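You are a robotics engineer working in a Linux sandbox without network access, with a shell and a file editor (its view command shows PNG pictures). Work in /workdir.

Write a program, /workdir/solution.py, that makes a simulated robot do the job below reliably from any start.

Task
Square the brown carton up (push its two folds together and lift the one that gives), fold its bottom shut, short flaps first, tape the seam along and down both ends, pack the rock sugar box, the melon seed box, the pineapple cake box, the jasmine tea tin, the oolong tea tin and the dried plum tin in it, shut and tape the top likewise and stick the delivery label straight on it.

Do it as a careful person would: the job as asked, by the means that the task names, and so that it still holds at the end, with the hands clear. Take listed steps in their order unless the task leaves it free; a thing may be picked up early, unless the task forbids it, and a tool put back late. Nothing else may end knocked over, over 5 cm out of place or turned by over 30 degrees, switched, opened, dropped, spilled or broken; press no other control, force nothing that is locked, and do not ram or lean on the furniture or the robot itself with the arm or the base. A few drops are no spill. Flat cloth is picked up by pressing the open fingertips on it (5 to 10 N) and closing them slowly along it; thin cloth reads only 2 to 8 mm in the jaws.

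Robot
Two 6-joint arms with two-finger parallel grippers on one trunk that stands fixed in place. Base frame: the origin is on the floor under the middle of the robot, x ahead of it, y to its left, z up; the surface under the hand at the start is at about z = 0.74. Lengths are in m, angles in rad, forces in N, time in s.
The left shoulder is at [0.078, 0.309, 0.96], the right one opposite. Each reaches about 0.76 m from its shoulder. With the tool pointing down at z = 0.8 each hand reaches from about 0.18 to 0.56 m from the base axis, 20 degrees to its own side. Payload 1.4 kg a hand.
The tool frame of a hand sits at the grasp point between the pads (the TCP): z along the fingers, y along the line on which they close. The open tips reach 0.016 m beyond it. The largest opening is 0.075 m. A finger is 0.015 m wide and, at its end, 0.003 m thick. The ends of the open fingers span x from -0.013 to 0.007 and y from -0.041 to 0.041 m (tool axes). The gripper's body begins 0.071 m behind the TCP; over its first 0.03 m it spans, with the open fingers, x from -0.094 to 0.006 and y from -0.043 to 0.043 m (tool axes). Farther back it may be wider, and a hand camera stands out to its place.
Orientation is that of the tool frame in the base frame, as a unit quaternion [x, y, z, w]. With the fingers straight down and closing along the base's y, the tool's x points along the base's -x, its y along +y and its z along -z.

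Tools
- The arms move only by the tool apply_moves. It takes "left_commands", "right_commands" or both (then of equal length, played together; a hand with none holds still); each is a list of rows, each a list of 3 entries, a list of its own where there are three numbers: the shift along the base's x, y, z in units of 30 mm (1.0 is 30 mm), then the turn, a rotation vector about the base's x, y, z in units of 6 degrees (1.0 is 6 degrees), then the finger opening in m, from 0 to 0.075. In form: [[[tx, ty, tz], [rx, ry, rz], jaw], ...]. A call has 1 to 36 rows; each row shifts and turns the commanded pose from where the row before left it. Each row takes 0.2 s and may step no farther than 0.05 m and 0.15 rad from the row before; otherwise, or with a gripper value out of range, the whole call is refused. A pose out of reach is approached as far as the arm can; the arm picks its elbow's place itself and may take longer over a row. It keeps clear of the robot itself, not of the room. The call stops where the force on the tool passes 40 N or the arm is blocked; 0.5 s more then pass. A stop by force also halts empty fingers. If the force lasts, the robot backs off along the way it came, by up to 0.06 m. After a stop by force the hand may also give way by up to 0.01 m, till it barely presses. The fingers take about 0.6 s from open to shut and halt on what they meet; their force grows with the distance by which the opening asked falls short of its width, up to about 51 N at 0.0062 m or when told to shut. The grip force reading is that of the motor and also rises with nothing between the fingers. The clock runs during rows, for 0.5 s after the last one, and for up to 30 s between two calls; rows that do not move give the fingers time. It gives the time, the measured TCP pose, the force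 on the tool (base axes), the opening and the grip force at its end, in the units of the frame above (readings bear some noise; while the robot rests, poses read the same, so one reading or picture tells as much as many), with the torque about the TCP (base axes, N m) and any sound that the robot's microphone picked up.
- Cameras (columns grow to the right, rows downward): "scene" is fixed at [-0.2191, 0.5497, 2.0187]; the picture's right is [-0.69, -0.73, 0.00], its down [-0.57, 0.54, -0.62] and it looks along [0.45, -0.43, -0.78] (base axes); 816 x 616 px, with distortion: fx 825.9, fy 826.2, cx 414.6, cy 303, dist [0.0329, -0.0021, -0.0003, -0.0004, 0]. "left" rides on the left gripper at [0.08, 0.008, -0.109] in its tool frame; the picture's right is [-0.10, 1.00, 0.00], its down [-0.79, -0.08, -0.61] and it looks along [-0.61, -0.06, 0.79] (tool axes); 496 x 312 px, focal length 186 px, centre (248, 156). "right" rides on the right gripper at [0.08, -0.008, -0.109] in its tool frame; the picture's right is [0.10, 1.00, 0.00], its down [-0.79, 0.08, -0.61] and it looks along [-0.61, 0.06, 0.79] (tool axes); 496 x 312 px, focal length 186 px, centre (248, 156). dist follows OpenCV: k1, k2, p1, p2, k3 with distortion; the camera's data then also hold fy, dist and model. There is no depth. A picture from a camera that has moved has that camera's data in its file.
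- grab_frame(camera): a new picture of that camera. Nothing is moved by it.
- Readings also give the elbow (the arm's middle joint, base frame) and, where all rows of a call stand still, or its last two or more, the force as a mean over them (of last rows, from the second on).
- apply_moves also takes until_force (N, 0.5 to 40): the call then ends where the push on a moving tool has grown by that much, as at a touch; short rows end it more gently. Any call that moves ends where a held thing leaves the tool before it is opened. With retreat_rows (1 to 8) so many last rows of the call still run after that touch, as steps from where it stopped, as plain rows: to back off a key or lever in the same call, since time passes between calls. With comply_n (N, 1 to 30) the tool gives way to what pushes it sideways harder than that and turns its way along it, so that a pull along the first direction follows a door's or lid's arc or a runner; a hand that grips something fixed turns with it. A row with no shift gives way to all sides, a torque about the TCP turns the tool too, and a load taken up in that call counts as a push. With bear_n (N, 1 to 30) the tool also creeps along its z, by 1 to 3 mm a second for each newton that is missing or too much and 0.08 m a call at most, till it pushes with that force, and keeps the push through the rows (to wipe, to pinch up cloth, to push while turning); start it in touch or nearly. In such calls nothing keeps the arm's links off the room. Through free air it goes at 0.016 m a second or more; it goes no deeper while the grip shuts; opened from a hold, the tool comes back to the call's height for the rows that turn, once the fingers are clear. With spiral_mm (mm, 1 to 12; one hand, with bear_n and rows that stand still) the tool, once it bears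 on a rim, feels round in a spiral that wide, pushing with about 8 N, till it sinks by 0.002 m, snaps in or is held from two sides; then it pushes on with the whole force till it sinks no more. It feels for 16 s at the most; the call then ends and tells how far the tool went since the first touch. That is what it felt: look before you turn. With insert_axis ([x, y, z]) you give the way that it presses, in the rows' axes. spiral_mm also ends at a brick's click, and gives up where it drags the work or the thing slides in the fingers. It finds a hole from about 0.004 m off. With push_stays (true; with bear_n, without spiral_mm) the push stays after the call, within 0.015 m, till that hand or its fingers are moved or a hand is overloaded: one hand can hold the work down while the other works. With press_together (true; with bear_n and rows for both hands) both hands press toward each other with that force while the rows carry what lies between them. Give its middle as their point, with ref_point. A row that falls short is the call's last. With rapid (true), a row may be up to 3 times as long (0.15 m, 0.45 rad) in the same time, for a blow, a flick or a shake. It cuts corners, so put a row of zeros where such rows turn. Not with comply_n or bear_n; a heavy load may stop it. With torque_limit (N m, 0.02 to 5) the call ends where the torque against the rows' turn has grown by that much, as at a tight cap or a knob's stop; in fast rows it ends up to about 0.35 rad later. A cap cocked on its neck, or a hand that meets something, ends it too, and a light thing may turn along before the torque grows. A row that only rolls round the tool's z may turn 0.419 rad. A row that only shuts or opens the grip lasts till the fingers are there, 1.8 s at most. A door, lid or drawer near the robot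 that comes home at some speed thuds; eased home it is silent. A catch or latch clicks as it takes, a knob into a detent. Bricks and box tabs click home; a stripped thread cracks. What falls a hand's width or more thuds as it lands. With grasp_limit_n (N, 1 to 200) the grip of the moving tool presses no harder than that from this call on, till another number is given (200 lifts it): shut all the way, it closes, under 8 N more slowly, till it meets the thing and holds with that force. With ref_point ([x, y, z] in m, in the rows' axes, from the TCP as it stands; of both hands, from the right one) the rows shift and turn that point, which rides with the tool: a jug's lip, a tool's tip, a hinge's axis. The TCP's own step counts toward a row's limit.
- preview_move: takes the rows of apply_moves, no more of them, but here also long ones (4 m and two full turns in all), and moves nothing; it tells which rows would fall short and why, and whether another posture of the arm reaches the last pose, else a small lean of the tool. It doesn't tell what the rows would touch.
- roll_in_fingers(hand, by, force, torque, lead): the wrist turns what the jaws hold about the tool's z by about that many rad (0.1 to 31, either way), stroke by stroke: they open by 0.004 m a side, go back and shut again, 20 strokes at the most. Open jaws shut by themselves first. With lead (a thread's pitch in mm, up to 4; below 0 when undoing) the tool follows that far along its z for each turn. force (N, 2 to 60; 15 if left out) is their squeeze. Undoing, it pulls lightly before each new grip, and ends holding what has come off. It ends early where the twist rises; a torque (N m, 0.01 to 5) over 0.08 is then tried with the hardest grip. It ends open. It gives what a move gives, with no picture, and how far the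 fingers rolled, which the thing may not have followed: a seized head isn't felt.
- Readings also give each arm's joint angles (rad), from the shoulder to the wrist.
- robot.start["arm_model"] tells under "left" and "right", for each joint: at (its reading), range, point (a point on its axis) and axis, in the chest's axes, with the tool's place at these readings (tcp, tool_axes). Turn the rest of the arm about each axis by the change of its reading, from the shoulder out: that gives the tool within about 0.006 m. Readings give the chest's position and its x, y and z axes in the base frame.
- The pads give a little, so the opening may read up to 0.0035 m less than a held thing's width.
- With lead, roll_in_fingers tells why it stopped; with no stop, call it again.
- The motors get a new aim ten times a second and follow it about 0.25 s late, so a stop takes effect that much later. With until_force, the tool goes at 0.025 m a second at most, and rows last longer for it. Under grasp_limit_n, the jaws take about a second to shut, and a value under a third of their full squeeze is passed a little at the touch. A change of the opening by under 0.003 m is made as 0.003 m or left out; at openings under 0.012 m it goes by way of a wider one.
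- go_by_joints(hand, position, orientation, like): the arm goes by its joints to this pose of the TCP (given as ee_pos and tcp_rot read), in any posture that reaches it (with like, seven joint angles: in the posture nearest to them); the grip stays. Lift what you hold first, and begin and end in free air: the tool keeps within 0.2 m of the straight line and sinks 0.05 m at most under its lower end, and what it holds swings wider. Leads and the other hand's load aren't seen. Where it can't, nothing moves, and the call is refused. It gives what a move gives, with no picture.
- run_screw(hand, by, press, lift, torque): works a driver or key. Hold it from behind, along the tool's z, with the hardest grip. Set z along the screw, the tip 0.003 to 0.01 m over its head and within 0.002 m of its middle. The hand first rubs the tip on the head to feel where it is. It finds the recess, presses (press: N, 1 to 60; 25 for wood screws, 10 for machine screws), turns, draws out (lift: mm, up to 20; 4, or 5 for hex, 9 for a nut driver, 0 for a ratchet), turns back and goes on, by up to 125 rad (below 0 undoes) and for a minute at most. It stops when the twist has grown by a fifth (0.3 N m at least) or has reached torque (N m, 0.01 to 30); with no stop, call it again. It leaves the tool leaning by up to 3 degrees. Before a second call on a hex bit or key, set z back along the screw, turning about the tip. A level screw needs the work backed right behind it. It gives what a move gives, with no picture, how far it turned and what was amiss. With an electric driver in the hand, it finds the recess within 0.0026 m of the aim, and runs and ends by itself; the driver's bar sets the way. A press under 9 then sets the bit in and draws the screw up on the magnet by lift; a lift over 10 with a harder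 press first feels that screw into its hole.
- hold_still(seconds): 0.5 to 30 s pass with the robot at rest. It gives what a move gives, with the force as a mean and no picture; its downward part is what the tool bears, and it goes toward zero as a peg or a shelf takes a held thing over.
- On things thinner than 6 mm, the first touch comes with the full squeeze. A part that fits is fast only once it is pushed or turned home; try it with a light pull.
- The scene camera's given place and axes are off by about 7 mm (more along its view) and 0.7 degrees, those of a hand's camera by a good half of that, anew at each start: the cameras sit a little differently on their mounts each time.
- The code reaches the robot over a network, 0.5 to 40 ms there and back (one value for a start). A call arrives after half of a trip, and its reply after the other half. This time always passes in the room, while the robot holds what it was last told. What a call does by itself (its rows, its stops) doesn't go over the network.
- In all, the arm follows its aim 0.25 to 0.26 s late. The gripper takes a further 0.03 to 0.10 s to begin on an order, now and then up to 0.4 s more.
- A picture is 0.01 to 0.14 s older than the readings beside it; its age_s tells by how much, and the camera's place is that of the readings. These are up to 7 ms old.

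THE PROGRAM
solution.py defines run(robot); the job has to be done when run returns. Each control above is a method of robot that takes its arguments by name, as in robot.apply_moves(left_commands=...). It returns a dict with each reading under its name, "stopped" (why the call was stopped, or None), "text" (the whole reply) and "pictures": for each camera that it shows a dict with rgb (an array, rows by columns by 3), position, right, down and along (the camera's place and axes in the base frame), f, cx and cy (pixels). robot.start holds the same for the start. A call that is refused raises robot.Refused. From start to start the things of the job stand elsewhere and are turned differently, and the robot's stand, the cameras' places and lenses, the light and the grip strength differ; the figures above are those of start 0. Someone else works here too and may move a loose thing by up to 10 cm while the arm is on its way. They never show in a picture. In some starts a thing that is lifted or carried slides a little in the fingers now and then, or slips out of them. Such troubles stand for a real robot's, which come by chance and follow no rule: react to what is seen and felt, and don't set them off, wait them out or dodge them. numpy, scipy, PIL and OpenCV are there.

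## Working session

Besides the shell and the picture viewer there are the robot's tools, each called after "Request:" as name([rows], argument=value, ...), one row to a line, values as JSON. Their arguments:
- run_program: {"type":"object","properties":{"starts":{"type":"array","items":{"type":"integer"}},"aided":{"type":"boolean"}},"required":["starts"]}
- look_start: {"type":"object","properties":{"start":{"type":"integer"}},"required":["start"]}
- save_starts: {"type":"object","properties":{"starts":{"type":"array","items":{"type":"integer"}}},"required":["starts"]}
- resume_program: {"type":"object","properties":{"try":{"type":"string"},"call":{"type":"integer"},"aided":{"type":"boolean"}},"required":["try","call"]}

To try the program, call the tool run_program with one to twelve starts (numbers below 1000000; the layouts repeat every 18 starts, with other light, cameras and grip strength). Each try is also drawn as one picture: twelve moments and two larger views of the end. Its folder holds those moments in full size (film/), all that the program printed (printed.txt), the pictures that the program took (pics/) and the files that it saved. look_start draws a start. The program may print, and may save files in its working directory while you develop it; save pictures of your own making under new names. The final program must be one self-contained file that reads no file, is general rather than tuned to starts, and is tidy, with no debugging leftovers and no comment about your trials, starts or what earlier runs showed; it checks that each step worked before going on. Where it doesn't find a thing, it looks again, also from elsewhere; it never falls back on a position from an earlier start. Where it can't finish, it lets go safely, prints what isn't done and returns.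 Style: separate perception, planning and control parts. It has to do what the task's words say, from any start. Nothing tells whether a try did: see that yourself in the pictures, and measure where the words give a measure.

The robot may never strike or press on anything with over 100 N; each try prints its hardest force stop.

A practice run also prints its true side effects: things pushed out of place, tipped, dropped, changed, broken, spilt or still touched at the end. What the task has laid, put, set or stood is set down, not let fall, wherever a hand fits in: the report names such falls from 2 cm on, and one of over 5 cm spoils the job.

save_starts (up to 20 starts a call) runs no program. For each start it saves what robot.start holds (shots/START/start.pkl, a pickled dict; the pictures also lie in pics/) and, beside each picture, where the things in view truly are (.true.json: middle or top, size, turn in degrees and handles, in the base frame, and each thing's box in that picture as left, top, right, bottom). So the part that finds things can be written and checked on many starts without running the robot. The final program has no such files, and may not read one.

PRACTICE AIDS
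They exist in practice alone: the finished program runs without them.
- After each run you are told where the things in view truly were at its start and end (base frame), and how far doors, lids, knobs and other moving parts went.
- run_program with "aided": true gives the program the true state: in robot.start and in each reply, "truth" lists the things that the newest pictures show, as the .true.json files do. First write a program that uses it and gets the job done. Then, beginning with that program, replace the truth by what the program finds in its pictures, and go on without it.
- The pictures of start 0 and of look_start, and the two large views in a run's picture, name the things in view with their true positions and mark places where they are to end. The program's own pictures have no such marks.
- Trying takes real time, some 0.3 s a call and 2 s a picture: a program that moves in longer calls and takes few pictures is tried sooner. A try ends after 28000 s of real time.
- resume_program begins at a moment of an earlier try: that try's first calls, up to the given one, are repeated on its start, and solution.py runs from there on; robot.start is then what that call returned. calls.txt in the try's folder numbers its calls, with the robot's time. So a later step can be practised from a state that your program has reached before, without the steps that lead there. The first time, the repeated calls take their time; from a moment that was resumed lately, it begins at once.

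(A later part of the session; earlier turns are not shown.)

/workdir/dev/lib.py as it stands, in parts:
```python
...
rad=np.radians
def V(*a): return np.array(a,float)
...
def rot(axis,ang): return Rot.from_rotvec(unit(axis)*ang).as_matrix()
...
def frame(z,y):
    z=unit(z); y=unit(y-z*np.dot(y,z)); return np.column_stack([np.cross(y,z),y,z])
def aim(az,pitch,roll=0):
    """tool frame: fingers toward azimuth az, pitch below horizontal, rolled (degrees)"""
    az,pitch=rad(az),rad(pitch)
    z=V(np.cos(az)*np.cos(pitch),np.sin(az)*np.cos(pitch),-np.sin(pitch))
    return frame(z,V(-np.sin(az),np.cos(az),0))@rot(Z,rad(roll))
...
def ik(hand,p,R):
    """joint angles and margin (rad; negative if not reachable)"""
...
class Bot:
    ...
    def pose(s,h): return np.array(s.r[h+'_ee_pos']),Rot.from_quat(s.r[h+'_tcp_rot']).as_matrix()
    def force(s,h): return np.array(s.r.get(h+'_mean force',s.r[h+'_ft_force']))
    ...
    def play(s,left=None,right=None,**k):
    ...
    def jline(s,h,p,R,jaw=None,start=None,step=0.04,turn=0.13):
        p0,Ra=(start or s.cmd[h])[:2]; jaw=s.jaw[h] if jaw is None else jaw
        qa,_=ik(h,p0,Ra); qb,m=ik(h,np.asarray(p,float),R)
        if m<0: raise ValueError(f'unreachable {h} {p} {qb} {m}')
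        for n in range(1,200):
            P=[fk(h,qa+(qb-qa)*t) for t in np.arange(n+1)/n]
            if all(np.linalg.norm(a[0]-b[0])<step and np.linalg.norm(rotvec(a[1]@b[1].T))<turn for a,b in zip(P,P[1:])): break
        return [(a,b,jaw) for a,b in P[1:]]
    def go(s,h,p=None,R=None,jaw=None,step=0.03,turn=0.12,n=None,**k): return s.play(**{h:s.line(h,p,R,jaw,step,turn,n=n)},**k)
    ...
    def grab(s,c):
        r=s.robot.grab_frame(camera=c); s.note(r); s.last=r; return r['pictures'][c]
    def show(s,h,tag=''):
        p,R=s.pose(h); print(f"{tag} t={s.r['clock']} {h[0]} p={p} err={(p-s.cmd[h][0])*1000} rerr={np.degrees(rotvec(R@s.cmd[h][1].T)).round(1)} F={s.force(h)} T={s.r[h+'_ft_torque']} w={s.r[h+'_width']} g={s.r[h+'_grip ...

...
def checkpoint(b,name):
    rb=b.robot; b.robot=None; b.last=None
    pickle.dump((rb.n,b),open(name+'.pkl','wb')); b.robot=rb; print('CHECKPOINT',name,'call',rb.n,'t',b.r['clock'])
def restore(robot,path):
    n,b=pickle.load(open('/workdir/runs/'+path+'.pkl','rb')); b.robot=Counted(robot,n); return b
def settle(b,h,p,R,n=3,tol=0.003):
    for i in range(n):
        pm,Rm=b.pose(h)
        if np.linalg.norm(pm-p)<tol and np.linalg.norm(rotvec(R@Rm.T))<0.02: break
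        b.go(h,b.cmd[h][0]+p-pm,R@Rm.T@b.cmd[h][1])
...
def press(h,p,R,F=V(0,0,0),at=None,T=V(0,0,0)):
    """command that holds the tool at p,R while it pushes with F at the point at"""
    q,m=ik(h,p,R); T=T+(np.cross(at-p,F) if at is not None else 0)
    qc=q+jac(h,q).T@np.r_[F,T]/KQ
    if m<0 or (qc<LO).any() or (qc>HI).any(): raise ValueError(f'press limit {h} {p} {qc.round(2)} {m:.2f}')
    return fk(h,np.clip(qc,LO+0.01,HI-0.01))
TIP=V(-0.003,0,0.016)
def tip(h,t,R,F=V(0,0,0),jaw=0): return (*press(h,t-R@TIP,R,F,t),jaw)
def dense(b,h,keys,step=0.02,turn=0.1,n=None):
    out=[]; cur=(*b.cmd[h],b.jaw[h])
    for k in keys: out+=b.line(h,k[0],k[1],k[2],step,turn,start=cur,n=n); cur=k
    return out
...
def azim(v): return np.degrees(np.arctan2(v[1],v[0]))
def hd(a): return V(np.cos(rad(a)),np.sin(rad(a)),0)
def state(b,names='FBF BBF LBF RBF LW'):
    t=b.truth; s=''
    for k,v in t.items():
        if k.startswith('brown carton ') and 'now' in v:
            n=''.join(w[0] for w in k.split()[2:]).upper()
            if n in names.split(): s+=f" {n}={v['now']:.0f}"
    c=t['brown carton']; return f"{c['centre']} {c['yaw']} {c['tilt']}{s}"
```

View /workdir/v/a.png

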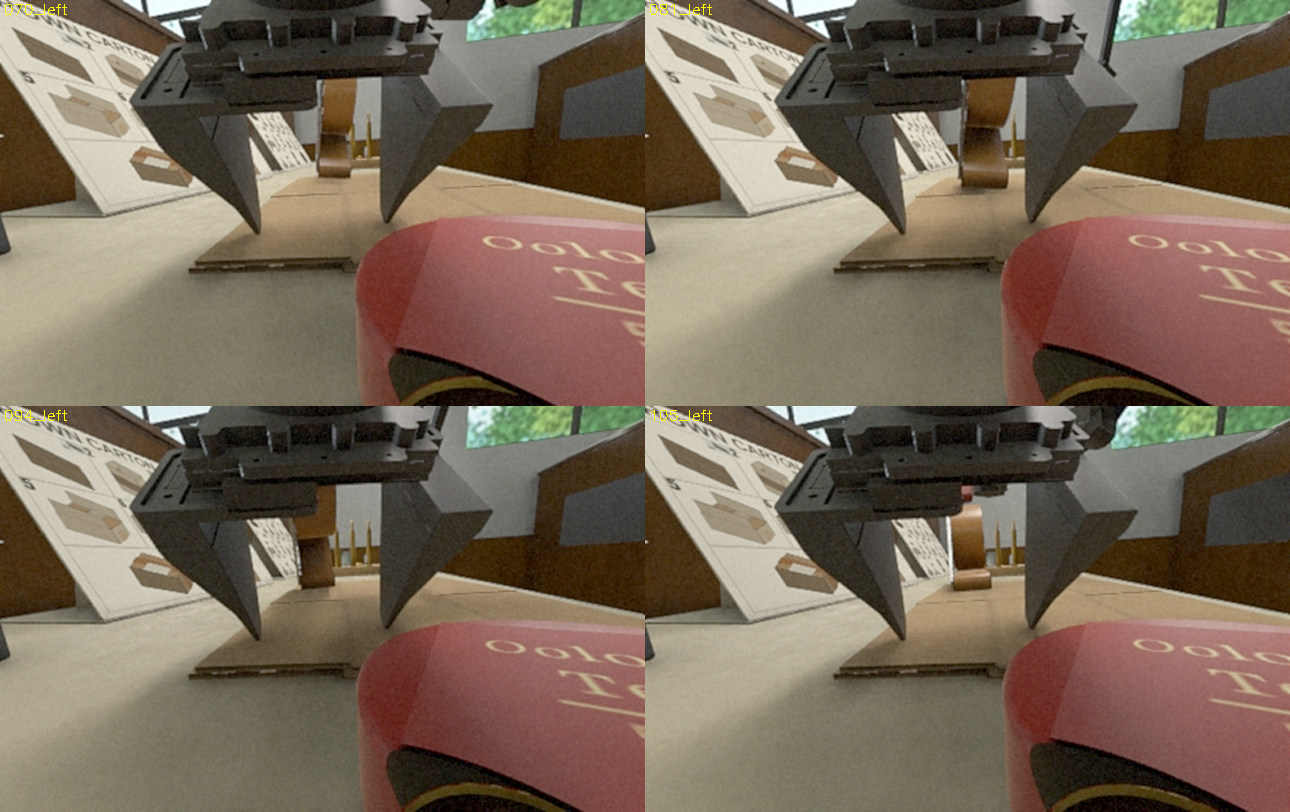

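```bash
cd /workdir; cat > solution.py <<'E'
import sys; sys.path.insert(0,'/workdir/dev')
from lib import *
def cframe(b):
    c=b.truth['brown carton']; e=hd(c['yaw']); f=np.cross(Z,e); M=V(*c['centre']); M[2]=0.917; return M,e,f
def run(robot):
    b=restore(robot,'027_start0/a'); h='left'
    M,e,f=cframe(b)
    b.play(right=b.jline('right',V(0.3,-0.42,1.0),aim(0,70),0.075))
    for which in ('back','front'):
        M,e,f=cframe(b)
        H=M+(0.152*f if which=='back' else 0); ax=e if which=='back' else -e
        R=aim(azim(e),25); G=H-0.085*e+0.052*Z
        b.play(left=b.jline(h,G-0.06*e+0.07*Z,R,0.04)); b.go(h,G-0.05*e+0.02*Z); b.go(h,G); b.go(h,jaw=0,n=4); b.show(h); b.grab('left')
        if which=='back':
            Q=rot(Z,rad(-75-azim(e))); C=M+0.076*f; C2=V(0.44,-0.12,0.917)
            G=C2+Q@(G-C); H=C2+Q@(H-C); R=Q@R; ax=Q@ax
            b.go(h,G+0.004*Z,R,step=0.01); b.go(h,G,n=2); print(state(b))
        for be,tau in ((0,0),(10,0.3),(20,0.45),(35,0.4),(50,0.3),(65,0.28),(75,0.25)):
            Q=rot(ax,rad(be))
            b.play(left=dense(b,h,[(*press(h,H+Q@(G-H),Q@R,-6*Z,H,tau*ax),0)],n=4))
            print(be,b.force(h),b.r['left_ft_torque'],b.r['left_width'],state(b))
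        b.grab('scene'); b.grab('left')
        b.robot.hold_still(seconds=4)
        Q=rot(ax,rad(45)); b.go(h,H+Q@(G-H),Q@R,n=4); b.go(h,jaw=0.025,n=3)
        b.go(h,b.cmd[h][0]-0.06*e+0.01*Z,step=0.015); print(state(b))
    b.grab('scene'); b.go(h,n=1); checkpoint(b,'a')
E
```

```text
(no output)
```

Request:
resume_program(try="027_start0", call=208, aided=true)

```text
start 0: the program crashed; ended at 390 s after 37 calls; force stops 0; side effects: tea carton front bottom is still touched; tea carton back bottom is still touched; picture: runs/029_start0/film.png
truly, at the start (base frame, m): brown carton middle [0.411, -0.158, 0.742], turned -86.0 degrees; rock sugar box middle [0.603, 0.145, 0.758], turned 8.0 degrees; brown carton inside top [0.366, -0.162, 0.818], turned -86.0 degrees; melon seed box middle [0.45, 0.15, 0.759], turned 157.0 degrees; pineapple cake box middle [0.66, -0.007, 0.755], turned -118.0 degrees; jasmine tea tin middle [0.34, 0.171, 0.76], turned -101.0 degrees; oolong tea tin middle [0.47, 0.046, 0.76], turned 104.0 degrees; dried plum tin middle [0.544, 0.015, 0.757], turned -81.0 degrees; delivery label middle [0.629, -0.14, 0.815], turned -90.0 degrees; brown carton front bottom flap middle [0.322, -0.165, 0.742], turned to 0.0 degrees (shut 90.0, open 0.0); brown carton left bottom flap middle [0.324, -0.13, 0.748], turned to 0.0 degrees (shut 90.0, open 0.0); brown carton back bottom flap middle [0.333, -0.314, 0.751], turned to 0.0 degrees (shut 90.0, open 0.0); brown carton left wall middle [0.408, -0.123, 0.748], turned to 2.0 degrees (shut 90.0, open 0.0); brown carton back wall middle [0.422, -0.308, 0.751], turned to 178.0 degrees (shut 90.0, open 0.0); brown carton front top flap middle [0.5, -0.152, 0.742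], turned to 0.0 degrees (shut 90.0, open 0.0); brown carton left top flap middle [0.493, -0.117, 0.748], turned to 0.0 degrees (shut 90.0, open 0.0)
truly, at the end (base frame, m): brown carton middle [0.416, -0.162, 0.909], turned -68.0 degrees; rock sugar box middle [0.603, 0.145, 0.758], turned 8.0 degrees; brown carton inside top [0.495, -0.128, 0.932], turned -68.0 degrees; melon seed box middle [0.449, 0.151, 0.759], turned 155.0 degrees; jasmine tea tin middle [0.34, 0.171, 0.76], turned -101.0 degrees; oolong tea tin middle [0.482, 0.103, 0.76], turned 111.0 degrees; delivery label middle [0.629, -0.14, 0.815], turned -90.0 degrees; brown carton left bottom flap middle [0.467, -0.059, 0.925], turned to 93.9 degrees (shut 90.0, open 0.0); brown carton left wall middle [0.443, -0.031, 0.879], turned to 90.5 degrees (shut 90.0, open 0.0); brown carton front bottom flap middle [0.458, -0.139, 0.974], turned to 49.5 degrees (shut 90.0, open 0.0); brown carton back bottom flap middle [0.549, -0.102, 0.952], turned to 40.2 degrees (shut 90.0, open 0.0); brown carton back wall middle [0.554, -0.107, 0.869], turned to 89.5 degrees (shut 90.0, open 0.0); brown carton left top flap middle [0.425, -0.046, 0.798], turned to 0.2 degrees (shut 90.0, open 0.0); brown carton right bottom flap middle [0.523, -0.194, 0.942], turned to 87.3 degrees (shut 90.0, open 0.0); brown carton front top flap middle [0.398, -0.177, 0.823], turned to 0.6 degrees (shut 90.0, open 0.0); brown carton right wall middle [0.528, -0.238, 0.898], turned to 90.5 degrees (shut 90.0, open 0.0)
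truly, parts that move: brown carton front bottom flap turns from 90 (shut) to 0 (open) degrees: 0 at the start, 0 to 50.2 on the way, 49.5 at the end; brown carton left bottom flap turns from 90 (shut) to 0 (open) degrees: 0 at the start, 0 to 94.3 on the way, 93.9 at the end; brown carton back bottom flap turns from 90 (shut) to 0 (open) degrees: 0 at the start, -1.2 to 74.4 on the way, 40.2 at the end; brown carton left wall turns from 90 (shut) to 0 (open) degrees: 2 at the start, 2 to 91.8 on the way, 90.5 at the end; brown carton back wall turns from 90 (shut) to 0 (open) degrees: 178 at the start, 88.2 to 178 on the way, 89.5 at the end; brown carton front top flap turns from 90 (shut) to 0 (open) degrees: 0 at the start, 0 to 1.2 on the way, 0.6 at the end; brown carton left top flap turns from 90 (shut) to 0 (open) degrees: 0 at the start, 0 to 0.2 on the way, 0.2 at the end; brown carton right bottom flap turns from 90 (shut) to 0 (open) degrees: 72.7 at the start, 72 to 139.8 on the way, 87.3 at the end
369, -0.146, 0.866] -75.0 90 FBF=1 LBF=94 BBF=64 LW=92 RBF=87
75 [-2.2  3.6  8.7] [0.12, -0.01, -0.14] 0.0027 [0.369, -0.146, 0.866] -75.0 90 FBF=1 LBF=94 BBF=74 LW=92 RBF=88
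[0.368, -0.151, 0.866] -75.0 90 FBF=1 LBF=94 BBF=41 LW=91 RBF=85
 t=376.5 l p=[ 0.3447 -0.0653  0.9701] err=[-1.3004  3.5963  1.1   ] rerr=[ 0.1 -0.4  0.1] F=[-0.44  0.59 -0.18] T=[0.04, -0.03, -0.02] w=0.0026 g=51.0
0 [-0.5  1.3  7.2] [-0.22, -0.1, -0.05] 0.0026 [0.368, -0.152, 0.866] -73.0 90 FBF=2 LBF=94 BBF=41 LW=91 RBF=85
10 [-3.1  0.6  6.8] [-0.39, -0.37, 0.09] 0.0026 [0.368, -0.152, 0.866] -73.0 90 FBF=12 LBF=94 BBF=40 LW=91 RBF=85
20 [-0.1  1.2  4.4] [-0.39, -0.45, -0.09] 0.0026 [0.368, -0.153, 0.866] -73.0 90 FBF=22 LBF=94 BBF=40 LW=91 RBF=85
35 [-1.7  2.1  4.2] [-0.54, -0.4, 0.09] 0.0027 [0.369, -0.153, 0.866] -73.0 90 FBF=37 LBF=94 BBF=40 LW=90 RBF=86
50 [-1.3  1.7  5.9] [0.06, -0.62, -0.05] 0.0026 [0.372, -0.154, 0.867] -73.0 90 FBF=50 LBF=94 BBF=40 LW=90 RBF=87
65 [-1.1  4.9 12.8] [1.76, -0.92, 0.24] 0.003 [0.405, -0.154, 0.891] -68.0 99 FBF=49 LBF=94 BBF=40 LW=90 RBF=87
75 [ 1.4  5.1 13.3] [1.63, -1.12, 0.3] 0.0029 [0.414, -0.163, 0.908] -68.0 105 FBF=49 LBF=94 BBF=40 LW=90 RBF=87
Traceback (most recent call last):
  File "solution.py", line 24, in run
    Q=rot(ax,rad(45)); b.go(h,H+Q@(G-H),Q@R,n=4); b.go(h,jaw=0.025,n=3)
                       ~~~~^^^^^^^^^^^^^^^^^^^^^
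  File "/workdir/dev/lib.py", line 94, in go
    def go(s,h,p=None,R=None,jaw=None,step=0.03,turn=0.12,n=None,**k): return s.play(**{h:s.line(h,p,R,jaw,step,turn,n=n)},**k)
                                                                              ~~~~~~^^^^^^^^^^^^^^^^^^^^^^^^^^^^^^^^^^^^^^^^^^^
  File "/workdir/dev/lib.py", line 74, in play
    r=s.call(**{h+'_commands':s.rows(h,p[i:i+36]) for h,p in paths.items()},**k)
  File "/workdir/dev/lib.py", line 60, in call
    s.r=s.robot.apply_moves(**k); s.note(s.r)
        ~~~~~~~~~~~~~~~~~~~^^^^^
  File "/workdir/dev/lib.py", line 138, in g
    s.n+=1; return f(**a)
                   ~^^^^^
Refused: row 1 steps farther than a row can; nothing moved
```

```bash
cd /workdir
cat >> dev/lib.py <<'E'
def cframe(b):
    c=b.truth['brown carton']; e=hd(c['yaw']); f=np.cross(Z,e); M=V(*c['centre']); M[2]=0.917; return M,e,f
def gun_R(t,phi):
    f=rad(phi); u=-(np.cos(f)*t+np.sin(f)*Z); w=np.cross(Z,t); return np.column_stack([u,np.cross(w,u),w])
E
cat > solution.py <<'E'
import sys; sys.path.insert(0,'/workdir/dev')
from lib import *
def run(robot):
    b=restore(robot,'027_start0/a'); h='left'
    M,e,f=cframe(b)
    b.play(right=b.jline('right',V(0.3,-0.42,1.0),aim(0,70),0.0))
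    H=M+0.152*f; ax=e
    R=aim(azim(e),25); G=H-0.085*e+0.052*Z
    b.play(left=b.jline(h,G-0.06*e+0.07*Z,R,0.04)); b.go(h,G-0.05*e+0.02*Z); b.go(h,G); b.go(h,jaw=0,n=4)
    Q=rot(Z,rad(-70-azim(e))); C=M+0.076*f; C2=V(0.44,-0.14,0.917)
    G=C2+Q@(G-C); H=C2+Q@(H-C); R=Q@R; ax=Q@ax
    b.go(h,G+0.004*Z,R,step=0.01); b.go(h,G,n=2); print(state(b))
    M,e,f=cframe(b); B=M-0.02*e
    def key2(be,Ft,r0=0.056):
        r=np.cos(rad(be))*Z+np.sin(rad(be))*f; tg=np.cos(rad(be))*f-np.sin(rad(be))*Z
        return tip('right',B+r0*r-tg*0.006,aim(azim(f)+20,45),Ft*tg),B+r0*r,Ft*tg
    k=key2(-30,0)[0]; b.play(right=b.jline('right',k[0]+0.05*Z,k[1])); b.play(right=dense(b,'right',[k]))
    for be,Ft in ((0,1),(8,4),(18,8),(30,8),(45,6),(60,5),(75,5),(90,6)):
        k,at,F=key2(be,Ft); F[2]=0
        b.play(right=dense(b,'right',[k],n=4),left=dense(b,h,[(*press(h,G,R,-F-3*Z,B+0.152*f),0)],n=4))
        print(be,b.force('left'),b.force('right'),state(b))
    b.robot.hold_still(seconds=4)
    b.play(right=dense(b,'right',[key2(a,0)[0] for a in (70,45,15)],n=2)); b.play(right=b.jline('right',V(0.3,-0.42,1.0),aim(0,70),0.075))
    for be,tau in ((0,0),(10,0.3),(20,0.45),(35,0.4),(50,0.3),(65,0.28),(75,0.25)):
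        Q=rot(ax,rad(be))
        b.play(left=dense(b,h,[(*press(h,H+Q@(G-H),Q@R,-6*Z,H,tau*ax),0)],n=4))
    print(be,b.force(h),b.r['left_ft_torque'],b.r['left_width'],state(b))
    b.robot.hold_still(seconds=4)
    Q=rot(ax,rad(45)); b.go(h,H+Q@(G-H),Q@R,n=6); b.go(h,jaw=0.025,n=3)
    b.go(h,b.cmd[h][0]-0.06*e+0.01*Z,step=0.015); print(state(b))
    b.go(h,b.cmd[h][0]+0.07*Z); b.go(h,n=1); checkpoint(b,'a')
    M,e,f=cframe(b); S=M+0.076*f-0.02*e; R=aim(azim(e),55)
    b.play(left=b.jline(h,*tip(h,S+0.09*Z,R,jaw=0.075)))
    for z,F,j in ((0.045,0,.075),(0.035,3,.065),(0.02,8,.05),(0,12,.04),(0,14,.04)):
        b.play(left=dense(b,h,[tip(h,S+z*Z,R,-F*Z,jaw=j)],n=4)); print(b.force(h),state(b))
    b.grab('scene'); b.grab('left'); b.go(h,n=1); checkpoint(b,'b')
E
```

```text
(no output)
```

Request:
resume_program(try="027_start0", call=208, aided=true)

```text
start 0: the program crashed; ended at 395 s after 33 calls; force stops 0; side effects: none; picture: runs/030_start0/film.png
truly, at the start (base frame, m): brown carton middle [0.411, -0.158, 0.742], turned -86.0 degrees; rock sugar box middle [0.603, 0.145, 0.758], turned 8.0 degrees; brown carton inside top [0.366, -0.162, 0.818], turned -86.0 degrees; melon seed box middle [0.45, 0.15, 0.759], turned 157.0 degrees; pineapple cake box middle [0.66, -0.007, 0.755], turned -118.0 degrees; jasmine tea tin middle [0.34, 0.171, 0.76], turned -101.0 degrees; oolong tea tin middle [0.47, 0.046, 0.76], turned 104.0 degrees; dried plum tin middle [0.544, 0.015, 0.757], turned -81.0 degrees; delivery label middle [0.629, -0.14, 0.815], turned -90.0 degrees; brown carton front bottom flap middle [0.322, -0.165, 0.742], turned to 0.0 degrees (shut 90.0, open 0.0); brown carton left bottom flap middle [0.324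, -0.13, 0.748], turned to 0.0 degrees (shut 90.0, open 0.0); brown carton back bottom flap middle [0.333, -0.314, 0.751], turned to 0.0 degrees (shut 90.0, open 0.0); brown carton left wall middle [0.408, -0.123, 0.748], turned to 2.0 degrees (shut 90.0, open 0.0); brown carton back wall middle [0.422, -0.308, 0.751], turned to 178.0 degrees (shut 90.0, open 0.0); brown carton front top flap middle [0.5, -0.152, 0.742], turned to 0.0 degrees (shut 90.0, open 0.0); brown carton left top flap middle [0.493, -0.117, 0.748], turned to 0.0 degrees (shut 90.0, open 0.0)
truly, at the end (base frame, m): brown carton middle [0.374, -0.174, 0.866], turned -69.0 degrees; rock sugar box middle [0.603, 0.145, 0.758], turned 8.0 degrees; brown carton inside top [0.446, -0.146, 0.911], turned -69.0 degrees; melon seed box middle [0.449, 0.151, 0.759], turned 155.0 degrees; pineapple cake box middle [0.66, -0.007, 0.755], turned -118.0 degrees; jasmine tea tin middle [0.34, 0.171, 0.76], turned -101.0 degrees; oolong tea tin middle [0.482, 0.103, 0.76], turned 111.0 degrees; dried plum tin middle [0.58, 0.035, 0.757], turned -88.0 degrees; delivery label middle [0.629, -0.14, 0.815], turned -90.0 degrees; brown carton left bottom flap middle [0.42, -0.076, 0.911], turned to 94.0 degrees (shut 90.0, open 0.0); brown carton left wall middle [0.406, -0.041, 0.866], turned to 90.7 degrees (shut 90.0, open 0.0); brown carton back bottom flap middle [0.493, -0.126, 0.946], turned to 41.5 degrees (shut 90.0, open 0.0); brown carton front bottom flap middle [0.375, -0.173, 0.955], turned to 1.5 degrees (shut 90.0, open 0.0); brown carton back wall middle [0.517, -0.117, 0.866], turned to 89.3 degrees (shut 90.0, open 0.0); brown carton left top flap middle [0.406, -0.041, 0.782], turned to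 0.2 degrees (shut 90.0, open 0.0); brown carton right bottom flap middle [0.471, -0.214, 0.916], turned to 85.3 degrees (shut 90.0, open 0.0)
truly, parts that move: brown carton front bottom flap turns from 90 (shut) to 0 (open) degrees: 0 at the start, 0 to 13.8 on the way, 1.5 at the end; brown carton left bottom flap turns from 90 (shut) to 0 (open) degrees: 0 at the start, 0 to 94 on the way, 94 at the end; brown carton back bottom flap turns from 90 (shut) to 0 (open) degrees: 0 at the start, -1.3 to 74.6 on the way, 41.5 at the end; brown carton left wall turns from 90 (shut) to 0 (open) degrees: 2 at the start, 2 to 91.6 on the way, 90.7 at the end; brown carton back wall turns from 90 (shut) to 0 (open) degrees: 178 at the start, 88.4 to 178 on the way, 89.3 at the end; brown carton front top flap turns from 90 (shut) to 0 (open) degrees: 0 at the start, 0 to 1.2 on the way, 0.6 at the end; brown carton left top flap turns from 90 (shut) to 0 (open) degrees: 0 at the start, 0 to 0.2 on the way, 0.2 at the end; brown carton right bottom flap turns from 90 (shut) to 0 (open) degrees: 83.2 at the start, 83.1 to 88.3 on the way, 85.3 at the end
[0.368, -0.167, 0.87] -68.0 91 FBF=1 LBF=94 BBF=-1 LW=88 RBF=83
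0 [-1.7  2.2  2.6] [ 0.4 -0.5 -0.5] [0.368, -0.168, 0.869] -68.0 91 FBF=1 LBF=94 BBF=-1 LW=88 RBF=83
8 [2.9 2.  2.8] [-4.1 -1.1  0.1] [0.368, -0.17, 0.872] -67.0 92 FBF=6 LBF=94 BBF=-0 LW=87 RBF=83
18 [5.8 4.2 4.9] [-6.5 -2.   2. ] [0.37, -0.171, 0.874] -67.0 93 FBF=14 LBF=94 BBF=0 LW=87 RBF=83
30 [6.  3.4 2.6] [-7.  -2.2  1.7] [0.373, -0.171, 0.876] -67.0 94 FBF=9 LBF=94 BBF=2 LW=88 RBF=83
45 [4.5 1.1 1.7] [-6.1 -2.6  1.3] [0.379, -0.17, 0.877] -66.0 94 FBF=5 LBF=94 BBF=3 LW=88 RBF=83
60 [3.9 1.9 1.3] [-6.5 -2.9  1.9] [0.387, -0.168, 0.877] -65.0 94 FBF=6 LBF=94 BBF=4 LW=88 RBF=83
75 [3.2 2.6 0. ] [-7.1 -3.5  6.7] [0.396, -0.164, 0.868] -65.0 91 FBF=9 LBF=94 BBF=2 LW=88 RBF=83
90 [3.3 1.2 1.3] [-11.5  -6.6  17.7] [0.396, -0.163, 0.866] -65.0 91 FBF=10 LBF=94 BBF=2 LW=88 RBF=83
75 [-2.9  2.9  8.2] [0.05, -0.03, -0.05] 0.0027 [0.375, -0.171, 0.866] -70.0 90 FBF=2 LBF=94 BBF=74 LW=91 RBF=88
[0.374, -0.174, 0.866] -69.0 90 FBF=2 LBF=94 BBF=42 LW=91 RBF=85
CHECKPOINT a call 241 t 395.4
Traceback (most recent call last):
  File "solution.py", line 33, in run
    b.play(left=b.jline(h,*tip(h,S+0.09*Z,R,jaw=0.075)))
                           ~~~^^^^^^^^^^^^^^^^^^^^^^^^
  File "/workdir/dev/lib.py", line 163, in tip
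    def tip(h,t,R,F=V(0,0,0),jaw=0): return (*press(h,t-R@TIP,R,F,t),jaw)
                                              ~~~~~^^^^^^^^^^^^^^^^^
  File "/workdir/dev/lib.py", line 160, in press
    if m<0 or (qc<LO).any() or (qc>HI).any(): raise ValueError(f'press limit {h} {p} {qc.round(2)} {m:.2f}')
                                              ^^^^^^^^^^^^^^^^^^^^^^^^^^^^^^^^^^^^^^^^^^^^^^^^^^^^^^^^^^^^^^
ValueError: press limit left [ 0.4336 -0.1172  1.0184] [ 0.8   1.01  0.24  1.32  1.34 -0.34] -0.11
```

```bash
cd /workdir; cat >> dev/lib.py <<'E'
def marg(h,p,R):
    q,m=ik(h,p,R); return min(m,rad(80)-abs(q[4]-np.pi/2))
E
cat > dev/t4.py <<'E'
from lib import *
for (cx,cy) in ((0.44,-0.14),(0.44,-0.05),(0.36,-0.05),(0.5,-0.25),(0.54,-0.1)):
  print('centre',cx,cy)
  for yaw in (-45,-60,-75,-90):
    e=hd(yaw); f=np.cross(Z,e); C=V(cx,cy,0.917); s=f'  yaw {yaw}:'
    for which,sg in (('back',1),('front',-1)):
      best=[]
      for h,d in (('left',1),('right',-1)):
        bb=(-9,0,0)
        for pitch in range(0,91,5):
          for roll in (0,180):
            H=C+sg*0.076*f; R=aim(azim(d*e),pitch,roll); G=H-0.085*e*d+0.052*Z
            m=min(marg(h,H+rot(sg*e,rad(be))@(G-H),rot(sg*e,rad(be))@R) for be in (0,25,50,75))
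            if m>bb[0]: bb=(m,pitch,roll)
        s+=f' {which[0]}{h[0]} {bb[0]:.2f}@{bb[1]}/{bb[2]}'
    bb=max((min(marg('left',C-0.02*e+z*Z-aim(yaw,p)@TIP,aim(yaw,p)) for z in (0,0.07)),p) for p in range(30,80,5))
    print(s,f' hold {bb[0]:.2f}@{bb[1]}')
E
cd dev; python3 t4.py
```

```text
centre 0.44 -0.14
  yaw -45: bl 0.55@30/0 br -0.28@90/0 fl 0.57@35/0 fr -1.14@90/0  hold 1.22@30
  yaw -60: bl 0.62@45/0 br -0.28@90/0 fl 0.49@25/0 fr -1.14@90/180  hold 1.17@30
  yaw -75: bl 0.50@40/0 br -0.28@90/180 fl 0.42@10/0 fr -0.74@0/180  hold 0.88@30
  yaw -90: bl 0.42@25/0 br 0.06@50/180 fl 0.27@0/0 fr -0.50@0/180  hold 0.63@30
centre 0.44 -0.05
  yaw -45: bl 0.47@40/0 br -0.59@90/0 fl 0.45@35/0 fr -1.21@30/180  hold 1.12@40
  yaw -60: bl 0.58@50/0 br -0.52@90/0 fl 0.37@20/0 fr -1.05@0/180  hold 1.09@40
  yaw -75: bl 0.46@50/0 br -0.25@70/180 fl 0.24@5/0 fr -0.69@0/180  hold 0.85@40
  yaw -90: bl 0.37@35/0 br 0.39@35/180 fl 0.07@0/0 fr -0.32@5/180  hold 0.67@40
centre 0.36 -0.05
  yaw -45: bl 0.37@30/0 br -0.24@90/0 fl 0.45@40/0 fr -0.93@0/180  hold 0.99@45
  yaw -60: bl 0.44@45/0 br -0.12@90/0 fl 0.35@25/0 fr -0.64@0/180  hold 1.01@45
  yaw -75: bl 0.50@65/0 br 0.16@50/180 fl 0.19@15/0 fr -0.42@0/180  hold 0.97@45
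  yaw -90: bl 0.39@60/0 br 0.32@30/180 fl 0.08@0/0 fr -0.09@5/180  hold 0.78@45
centre 0.5 -0.25
  yaw -45: bl 0.72@20/0 br -0.50@90/0 fl 0.69@25/0 fr -1.12@90/0  hold 0.14@30
  yaw -60: bl 0.64@25/0 br -0.51@90/0 fl 0.70@20/0 fr -1.19@90/0  hold 0.13@30
  yaw -75: bl 0.55@10/0 br -0.47@90/0 fl 0.64@5/0 fr -1.19@45/180  hold -0.04@30
  yaw -90: bl 0.11@0/0 br -0.39@90/0 fl 0.40@0/0 fr -0.89@0/180  hold -0.36@30
centre 0.54 -0.1
  yaw -45: bl 0.66@35/0 br -1.21@90/0 fl 0.58@25/0 fr -1.49@0/180  hold 0.87@30
  yaw -60: bl 0.56@35/0 br -1.16@90/0 fl 0.49@15/0 fr -1.26@10/180  hold 0.74@30
  yaw -75: bl 0.46@20/0 br -1.08@90/0 fl 0.43@0/0 fr -1.18@35/180  hold 0.44@30
  yaw -90: bl 0.11@5/0 br -0.48@30/180 fl 0.12@0/0 fr -0.83@5/180  hold -0.01@30
```

```bash
cd /workdir; cat > solution.py <<'E'
import sys; sys.path.insert(0,'/workdir/dev')
from lib import *
def run(robot):
    b=restore(robot,'030_start0/a'); h='left'
    M,e,f=cframe(b)
    H=M; ax=-e
    R=aim(azim(e),18); G=H-0.085*e+0.052*Z
    b.play(left=b.jline(h,G-0.06*e+0.05*Z,R,0.04)); b.go(h,G-0.05*e+0.02*Z); b.go(h,G); b.go(h,jaw=0,n=4)
    Q=rot(Z,rad(-65-azim(e))); C=M+0.076*f; C2=V(0.44,-0.13,0.917)
    G=C2+Q@(G-C); H=C2+Q@(H-C); R=Q@R; ax=Q@ax
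    b.go(h,G+0.002*Z,R,step=0.01); b.go(h,G,n=2); print(state(b))
    for be,tau in ((0,0),(10,0.3),(20,0.45),(35,0.4),(50,0.3),(65,0.28),(75,0.25)):
        Q=rot(ax,rad(be))
        b.play(left=dense(b,h,[(*press(h,H+Q@(G-H),Q@R,-6*Z,H,tau*ax),0)],n=4))
    print(be,b.force(h),b.r['left_ft_torque'],b.r['left_width'],state(b))
    b.robot.hold_still(seconds=4)
    Q=rot(ax,rad(45)); b.go(h,H+Q@(G-H),Q@R,n=6); b.go(h,jaw=0.025,n=3)
    b.go(h,b.cmd[h][0]-0.06*e+0.01*Z,step=0.015); print(state(b))
    b.go(h,b.cmd[h][0]+0.07*Z); b.go(h,n=1); checkpoint(b,'a')
    M,e,f=cframe(b); S=M+0.076*f-0.02*e; R=aim(azim(e),42)
    b.play(left=b.jline(h,*tip(h,S+0.08*Z,R,jaw=0.075)))
    for z,F,j in ((0.045,0,.075),(0.035,3,.065),(0.02,8,.05),(0,12,.04),(0,14,.04)):
        b.play(left=dense(b,h,[tip(h,S+z*Z,R,-F*Z,jaw=j)],n=4)); print(b.force(h),state(b))
    b.grab('scene'); b.grab('left'); b.go(h,n=1); checkpoint(b,'b')
E
```

```text
(no output)
```

Request:
resume_program(try="030_start0", call=241, aided=true)

```text
start 0: the program ran to its end; ended at 432 s after 28 calls; force stops 0; side effects: tea carton back bottom is still touched; tea carton front bottom is still touched; picture: runs/031_start0/film.png
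truly, at the start (base frame, m): brown carton middle [0.411, -0.158, 0.742], turned -86.0 degrees; rock sugar box middle [0.603, 0.145, 0.758], turned 8.0 degrees; brown carton inside top [0.366, -0.162, 0.818], turned -86.0 degrees; melon seed box middle [0.45, 0.15, 0.759], turned 157.0 degrees; pineapple cake box middle [0.66, -0.007, 0.755], turned -118.0 degrees; jasmine tea tin middle [0.34, 0.171, 0.76], turned -101.0 degrees; oolong tea tin middle [0.47, 0.046, 0.76], turned 104.0 degrees; dried plum tin middle [0.544, 0.015, 0.757], turned -81.0 degrees; delivery label middle [0.629, -0.14, 0.815], turned -90.0 degrees; brown carton front bottom flap middle [0.322, -0.165, 0.742], turned to 0.0 degrees (shut 90.0, open 0.0); brown carton left bottom flap middle [0.324, -0.13, 0.748], turned to 0.0 degrees (shut 90.0, open 0.0); brown carton back bottom flap middle [0.333, -0.314, 0.751], turned to 0.0 degrees (shut 90.0, open 0.0); brown carton left wall middle [0.408, -0.123, 0.748], turned to 2.0 degrees (shut 90.0, open 0.0); brown carton back wall middle [0.422, -0.308, 0.751], turned to 178.0 degrees (shut 90.0, open 0.0); brown carton front top flap middle [0.5, -0.152, 0.742], turned to 0.0 degrees (shut 90.0, open 0.0); brown carton left top flap middle [0.493, -0.117, 0.748], turned to 0.0 degrees (shut 90.0, open 0.0)
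truly, at the end (base frame, m): brown carton middle [0.378, -0.164, 0.866], turned -63.0 degrees; rock sugar box middle [0.603, 0.145, 0.758], turned 8.0 degrees; brown carton inside top [0.446, -0.128, 0.911], turned -63.0 degrees; melon seed box middle [0.449, 0.151, 0.759], turned 155.0 degrees; pineapple cake box middle [0.66, -0.007, 0.755], turned -118.0 degrees; jasmine tea tin middle [0.34, 0.171, 0.76], turned -101.0 degrees; oolong tea tin middle [0.482, 0.103, 0.76], turned 111.0 degrees; dried plum tin middle [0.58, 0.035, 0.757], turned -88.0 degrees; delivery label middle [0.629, -0.14, 0.815], turned -90.0 degrees; brown carton back bottom flap middle [0.483, -0.11, 0.931], turned to 68.9 degrees (shut 90.0, open 0.0); brown carton front bottom flap middle [0.411, -0.147, 0.926], turned to 76.7 degrees (shut 90.0, open 0.0); brown carton left bottom flap middle [0.412, -0.063, 0.911], turned to 93.9 degrees (shut 90.0, open 0.0); brown carton right bottom flap middle [0.48, -0.194, 0.914], turned to 88.8 degrees (shut 90.0, open 0.0); brown carton back wall middle [0.515, -0.094, 0.866], turned to 90.5 degrees (shut 90.0, open 0.0); brown carton left wall middle [0.395, -0.029, 0.866], turned to 89.5 degrees (shut 90.0, open 0.0); brown carton right wall middle [0.497, -0.228, 0.866], turned to 89.5 degrees (shut 90.0, open 0.0)
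truly, parts that move: brown carton front bottom flap turns from 90 (shut) to 0 (open) degrees: 0 at the start, 0 to 90.1 on the way, 76.7 at the end; brown carton left bottom flap turns from 90 (shut) to 0 (open) degrees: 0 at the start, 0 to 94 on the way, 93.9 at the end; brown carton back bottom flap turns from 90 (shut) to 0 (open) degrees: 0 at the start, -1.3 to 90.3 on the way, 68.9 at the end; brown carton left wall turns from 90 (shut) to 0 (open) degrees: 2 at the start, 2 to 91.6 on the way, 89.5 at the end; brown carton back wall turns from 90 (shut) to 0 (open) degrees: 178 at the start, 88.4 to 178 on the way, 90.5 at the end; brown carton front top flap turns from 90 (shut) to 0 (open) degrees: 0 at the start, 0 to 1.2 on the way, 0.3 at the end; brown carton left top flap turns from 90 (shut) to 0 (open) degrees: 0 at the start, 0 to 0.2 on the way, 0.2 at the end; brown carton right bottom flap turns from 90 (shut) to 0 (open) degrees: 83.2 at the start, 83.1 to 90 on the way, 88.8 at the end
[0.371, -0.164, 0.867] -65.0 90 FBF=2 LBF=94 BBF=41 LW=91 RBF=85
75 [ 0.2 -0.5  4.7] [-0.38, -0.26, -0.16] 0.0027 [0.376, -0.163, 0.866] -65.0 90 FBF=77 LBF=94 BBF=40 LW=91 RBF=89
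[0.38, -0.162, 0.866] -63.0 90 FBF=43 LBF=94 BBF=40 LW=90 RBF=86
CHECKPOINT a call 260 t 422.4
[ 1.1 -0.9  1.8] [0.38, -0.163, 0.866] -63.0 90 FBF=47 LBF=94 BBF=41 LW=90 RBF=86
[ 1.2 -1.   3.9] [0.379, -0.163, 0.866] -63.0 90 FBF=56 LBF=94 BBF=52 LW=90 RBF=87
[-1.1  1.1  9.3] [0.378, -0.164, 0.866] -63.0 90 FBF=75 LBF=94 BBF=73 LW=90 RBF=89
[ 0.7  0.  13.6] [0.378, -0.164, 0.866] -63.0 90 FBF=90 LBF=94 BBF=90 LW=90 RBF=90
   ! 431.6 stopped in row 4 (left hand): the arm was blocked (hand on something outside); the commanded pose is now the measured one []
[-0.3  0.6  2.3] [0.378, -0.164, 0.866] -63.0 90 FBF=77 LBF=94 BBF=69 LW=90 RBF=89
CHECKPOINT b call 269 t 432.4
```

```bash
cd /workdir
cat > dev/t5.py <<'E'
from lib import *
import json,glob
for s in range(18):
    T={}
    for f in glob.glob(f'/workdir/shots/{s}/pics/*.true.json'):
        for t in json.load(open(f))['things']: T[t['name']]=t
    g=T.get('red tape gun')
    if not g: print(s,None); continue
    c=V(*g['centre']); out=f"{s} {c[:2]} yaw {g['yaw']:.0f}: "
    u=hd(g['yaw']); v=np.cross(Z,u); G=c-0.04*u-0.017*v; G[2]=0.762
    for a in (-10,0,15,30):
        ok=[d for d in range(-30,90,2) if marg('right',G,frame(-Z*np.cos(rad(a))+hd(g['yaw']+d)*np.sin(rad(a)),-np.cross(Z,hd(g['yaw']+d))))>0.03]
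        out+=f' a{a}:{ok[0] if ok else None}'
    out+=' normal '+str([a for a in (0,10,20,30) if marg('right',G+0.05*Z,frame(-Z*np.cos(rad(a))+u*np.sin(rad(a)),v))>0.03])
    print(out)
E
cd dev; python3 t5.py; cd ..; python3 dev/mont.py runs/031_start0/pics/*.png -c 2 -k 250,150,746,462 -g 1.5
```

```text
0 None
1 None
2 None
3 None
4 None
5 None
6 None
7 None
8 None
9 None
10 None
11 None
12 None
13 None
14 None
15 None
16 None
17 None
```

View /workdir/v/a.png

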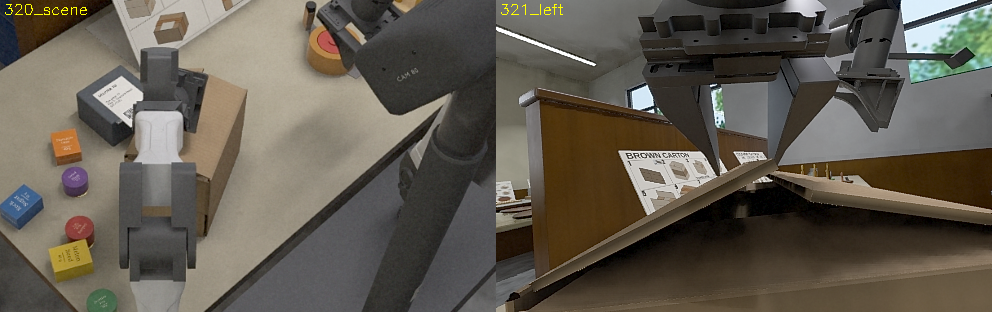

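```bash
cd /workdir; cat > dev/t5.py <<'E'
from lib import *
for c,yaw in ((V(0.433,-0.603,0.769),5),(V(0.5,-0.5,0.769),0),(V(0.47,-0.62,0.769),20)):
    out=f"{c[:2]} yaw {yaw:.0f}: "
    u=hd(yaw); v=np.cross(Z,u); G=c-0.04*u-0.017*v; G[2]=0.762
    for a in (-10,0,15,30):
        ok=[d for d in range(-30,90,2) if marg('right',G,frame(-Z*np.cos(rad(a))+hd(yaw+d)*np.sin(rad(a)),-np.cross(Z,hd(yaw+d))))>0.03]
        out+=f' a{a}:{ok[0] if ok else None}'
    out+=' normal '+str([a for a in (0,10,20,30) if marg('right',G+0.05*Z,frame(-Z*np.cos(rad(a))+u*np.sin(rad(a)),v))>0.03])
    print(out)
# taping feasibility
pg=V(-0.1825,0.0345,-0.007)
for a in (0,15,30):
  Rg=frame(V(np.sin(rad(a)),0,-np.cos(rad(a))),-Y)
  for C in (V(0.44,-0.13,0),V(0.36,-0.05,0),V(0.52,-0.25,0)):
   for yaw in (-50,-65,-80):
    t=-hd(yaw); s=''
    for top in (0.917,0.845):
      for (x,z,phi) in ((-0.125,-0.05,100),(-0.125,0,100),(-0.1,0.012,70),(0,0.012,60),(0.11,0.012,45),(0.125,-0.05,10),(0.125,-0.05,60)):
        G=gun_R(t,phi); s+=f" {marg('right',C+x*t+(top+z)*Z+G@pg,G@Rg):5.2f}"
      s+=' |'
    print(a,C[:2],yaw,s)
E
cd dev; python3 t5.py
```

```text
[ 0.433 -0.603] yaw 5:  a-10:14 a0:10 a15:6 a30:4 normal [0, 10, 20, 30]
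[ 0.5 -0.5] yaw 0:  a-10:34 a0:32 a15:28 a30:26 normal [0, 10, 20, 30]
[ 0.47 -0.62] yaw 20:  a-10:0 a0:-2 a15:-6 a30:-8 normal [10, 20, 30]
0 [ 0.44 -0.13] -50   0.48  0.48  0.78  0.62  0.63  0.08  0.48 |  0.48  0.48  0.61  0.41  0.46 -0.17  0.28 |
0 [ 0.44 -0.13] -65   0.71  0.72  0.72  0.69  0.65  0.33  0.70 |  0.38  0.61  0.51  0.49  0.54  0.15  0.36 |
0 [ 0.44 -0.13] -80   0.51  0.65  0.67  0.75  0.44  0.33  0.49 |  0.31  0.46  0.45  0.64  0.44  0.33  0.48 |
0 [ 0.36 -0.05] -50   0.66  0.68  0.64  0.62  0.58  0.30  0.67 |  0.35  0.60  0.42  0.41  0.53  0.11  0.34 |
0 [ 0.36 -0.05] -65   0.43  0.58  0.61  0.70  0.39  0.28  0.44 |  0.28  0.37  0.37  0.55  0.39  0.28  0.44 |
0 [ 0.36 -0.05] -80   0.26  0.44  0.62  0.40  0.21  0.15  0.24 |  0.06  0.19  0.38  0.40  0.21  0.15  0.24 |
0 [ 0.52 -0.25] -50   0.28  0.28  0.45  0.74  0.48 -0.20  0.39 |  0.28  0.28  0.45  0.55  0.28 -0.56  0.24 |
0 [ 0.52 -0.25] -65   0.50  0.50  0.76  0.75  0.70  0.10  0.58 |  0.50  0.50  0.71  0.56  0.49 -0.14  0.31 |
0 [ 0.52 -0.25] -80   0.75  0.75  0.88  0.82  0.78  0.36  0.71 |  0.47  0.66  0.69  0.64  0.57  0.19  0.40 |
15 [ 0.44 -0.13] -50   0.50  0.50  0.96  0.85  0.67  0.33  0.73 |  0.50  0.50  0.80  0.61  0.67  0.11  0.54 |
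15 [ 0.44 -0.13] -65   0.72  0.72  0.97  0.93  0.46  0.20  0.61 |  0.72  0.72  0.72  0.72  0.46  0.20  0.61 |
15 [ 0.44 -0.13] -80   0.75  0.93  0.95  0.62  0.28  0.07  0.40 |  0.56  0.69  0.69  0.62  0.28  0.07  0.40 |
15 [ 0.36 -0.05] -50   0.68  0.68  0.90  0.88  0.40  0.15  0.55 |  0.68  0.68  0.64  0.65  0.40  0.15  0.55 |
15 [ 0.36 -0.05] -65   0.68  0.86  0.88  0.58  0.24  0.03  0.36 |  0.48  0.61  0.62  0.58  0.24  0.03  0.36 |
15 [ 0.36 -0.05] -80   0.52  0.71  0.67  0.33  0.10 -0.12  0.20 |  0.28  0.44  0.66  0.33  0.10 -0.13  0.20 |
15 [ 0.52 -0.25] -50   0.31  0.08  0.63  0.94  0.67  0.03  0.60 |  0.33  0.33  0.63  0.70  0.45 -0.30  0.39 |
15 [ 0.52 -0.25] -65   0.52  0.52  0.93  0.98  0.82  0.32  0.80 |  0.52  0.52  0.93  0.74  0.74  0.10  0.63 |
15 [ 0.52 -0.25] -80   0.74  0.74  1.13  1.05  0.57  0.31  0.73 |  0.74  0.74  0.89  0.85  0.57  0.31  0.73 |
30 [ 0.44 -0.13] -50   0.61  0.46  1.12  1.12  0.52  0.08  0.76 |  0.61  0.61  1.05  0.86  0.52  0.08  0.76 |
30 [ 0.44 -0.13] -65   0.78  0.78  1.13  0.82  0.37 -0.03  0.57 |  0.78  0.78  0.99  0.82  0.37 -0.03  0.57 |
30 [ 0.44 -0.13] -80   1.00  1.00  1.01  0.58  0.03 -0.70  0.42 |  0.83  0.98  0.99  0.58  0.25 -0.67  0.42 |
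30 [ 0.36 -0.05] -50   0.75  0.75  1.11  0.78  0.33 -0.06  0.53 |  0.75  0.75  0.91  0.78  0.33 -0.06  0.53 |
30 [ 0.36 -0.05] -65   0.96  0.96  0.99  0.55  0.10 -0.83  0.40 |  0.74  0.90  0.91  0.55  0.23 -0.80  0.40 |
30 [ 0.36 -0.05] -80   0.80  1.01  0.69  0.38 -0.71 -1.82  0.00 |  0.54  0.71  0.69  0.38 -0.40 -1.83  0.31 |
30 [ 0.52 -0.25] -50  -0.28 -0.53  0.79  1.19  0.89  0.32  0.85 |  0.03 -0.17  0.86  0.91  0.68  0.03  0.62 |
30 [ 0.52 -0.25] -65   0.35  0.07  1.01  1.22  0.64  0.19  0.88 |  0.62  0.46  1.13  0.99  0.64  0.19  0.88 |
30 [ 0.52 -0.25] -80   0.79  0.64  1.14  0.92  0.45  0.05  0.66 |  0.79  0.79  1.17  0.92  0.45  0.05  0.66 |
```

```bash
cd /workdir; cat >> dev/lib.py <<'E'
ROLLER=V(0.1425,-0.0515,0); GCOM=V(0.045,0,0)
def gun_key(b,r,t,phi,F=V(0,0,0)):
    G=gun_R(t,phi); p=r+G@b.pg; W=4.3*Z; com=r+G@(GCOM-ROLLER)
    return (*press('right',p,G@b.Rg,F+W,None,np.cross(r-p,F)+np.cross(com-p,W)),0)
def roller(b):
    p,R=b.pose('right'); G=R@b.Rg.T; return p-G@b.pg
E
cat > solution.py <<'E'
import sys; sys.path.insert(0,'/workdir/dev')
from lib import *
def run(robot):
    b=restore(robot,'031_start0/a'); h='right'
    c=V(0.433,-0.603,0.769); u=hd(5); v=np.cross(Z,u); G=c-0.04*u-0.017*v; G[2]=0.765
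    a=10; u=hd(17); v=np.cross(Z,u)
    R=frame(-Z*np.cos(rad(a))+u*np.sin(rad(a)),-v)
    b.play(right=b.jline(h,G+0.09*Z-0.02*u,R,0.06)); b.go(h,G+0.04*Z); b.go(h,G); settle(b,h,G,R); b.go(h,jaw=0,n=4); b.show(h); b.grab('right'); b.grab('scene'); print(b.truth.get('red tape gun'))
    Gm=np.column_stack([u,v,Z]); b.Rg=Gm.T@R; b.pg=V(-0.1825,0.0345,-0.004)
    b.go(h,G+0.08*Z-0.03*u+0.04*v,step=0.015)
    M,e,f=cframe(b); t=-e; C=M+0.076*f+0.004*Z
    r=C-(0.112+0.011+0.04)*t-0.045*Z
    b.play(right=b.jline(h,*gun_key(b,r-0.06*t+0.05*Z,t,100))); b.play(right=dense(b,h,[gun_key(b,r,t,100)])); b.go(h,n=2)
    b.grab('scene'); b.grab('left'); print(roller(b)-r,b.force(h),b.r['right_ft_torque'],b.truth.get('red tape gun'))
    S=M+0.076*f-0.0*e; R=aim(azim(e),45); h='left'
    b.play(left=b.jline(h,*tip(h,S+0.08*Z,aim(azim(e),38),jaw=0.075)))
    for z,F,j in ((0.045,0,.075),(0.035,3,.065),(0.02,8,.05),(0,11.5,.04)):
        b.play(left=dense(b,h,[tip(h,S+z*Z,R,-F*Z,jaw=j)],n=4))
    print(b.force(h),state(b))
    b.grab('scene'); b.grab('left'); b.go('right',n=1); b.C=C; b.t=t; checkpoint(b,'a')
E
```

```text
(no output)
```

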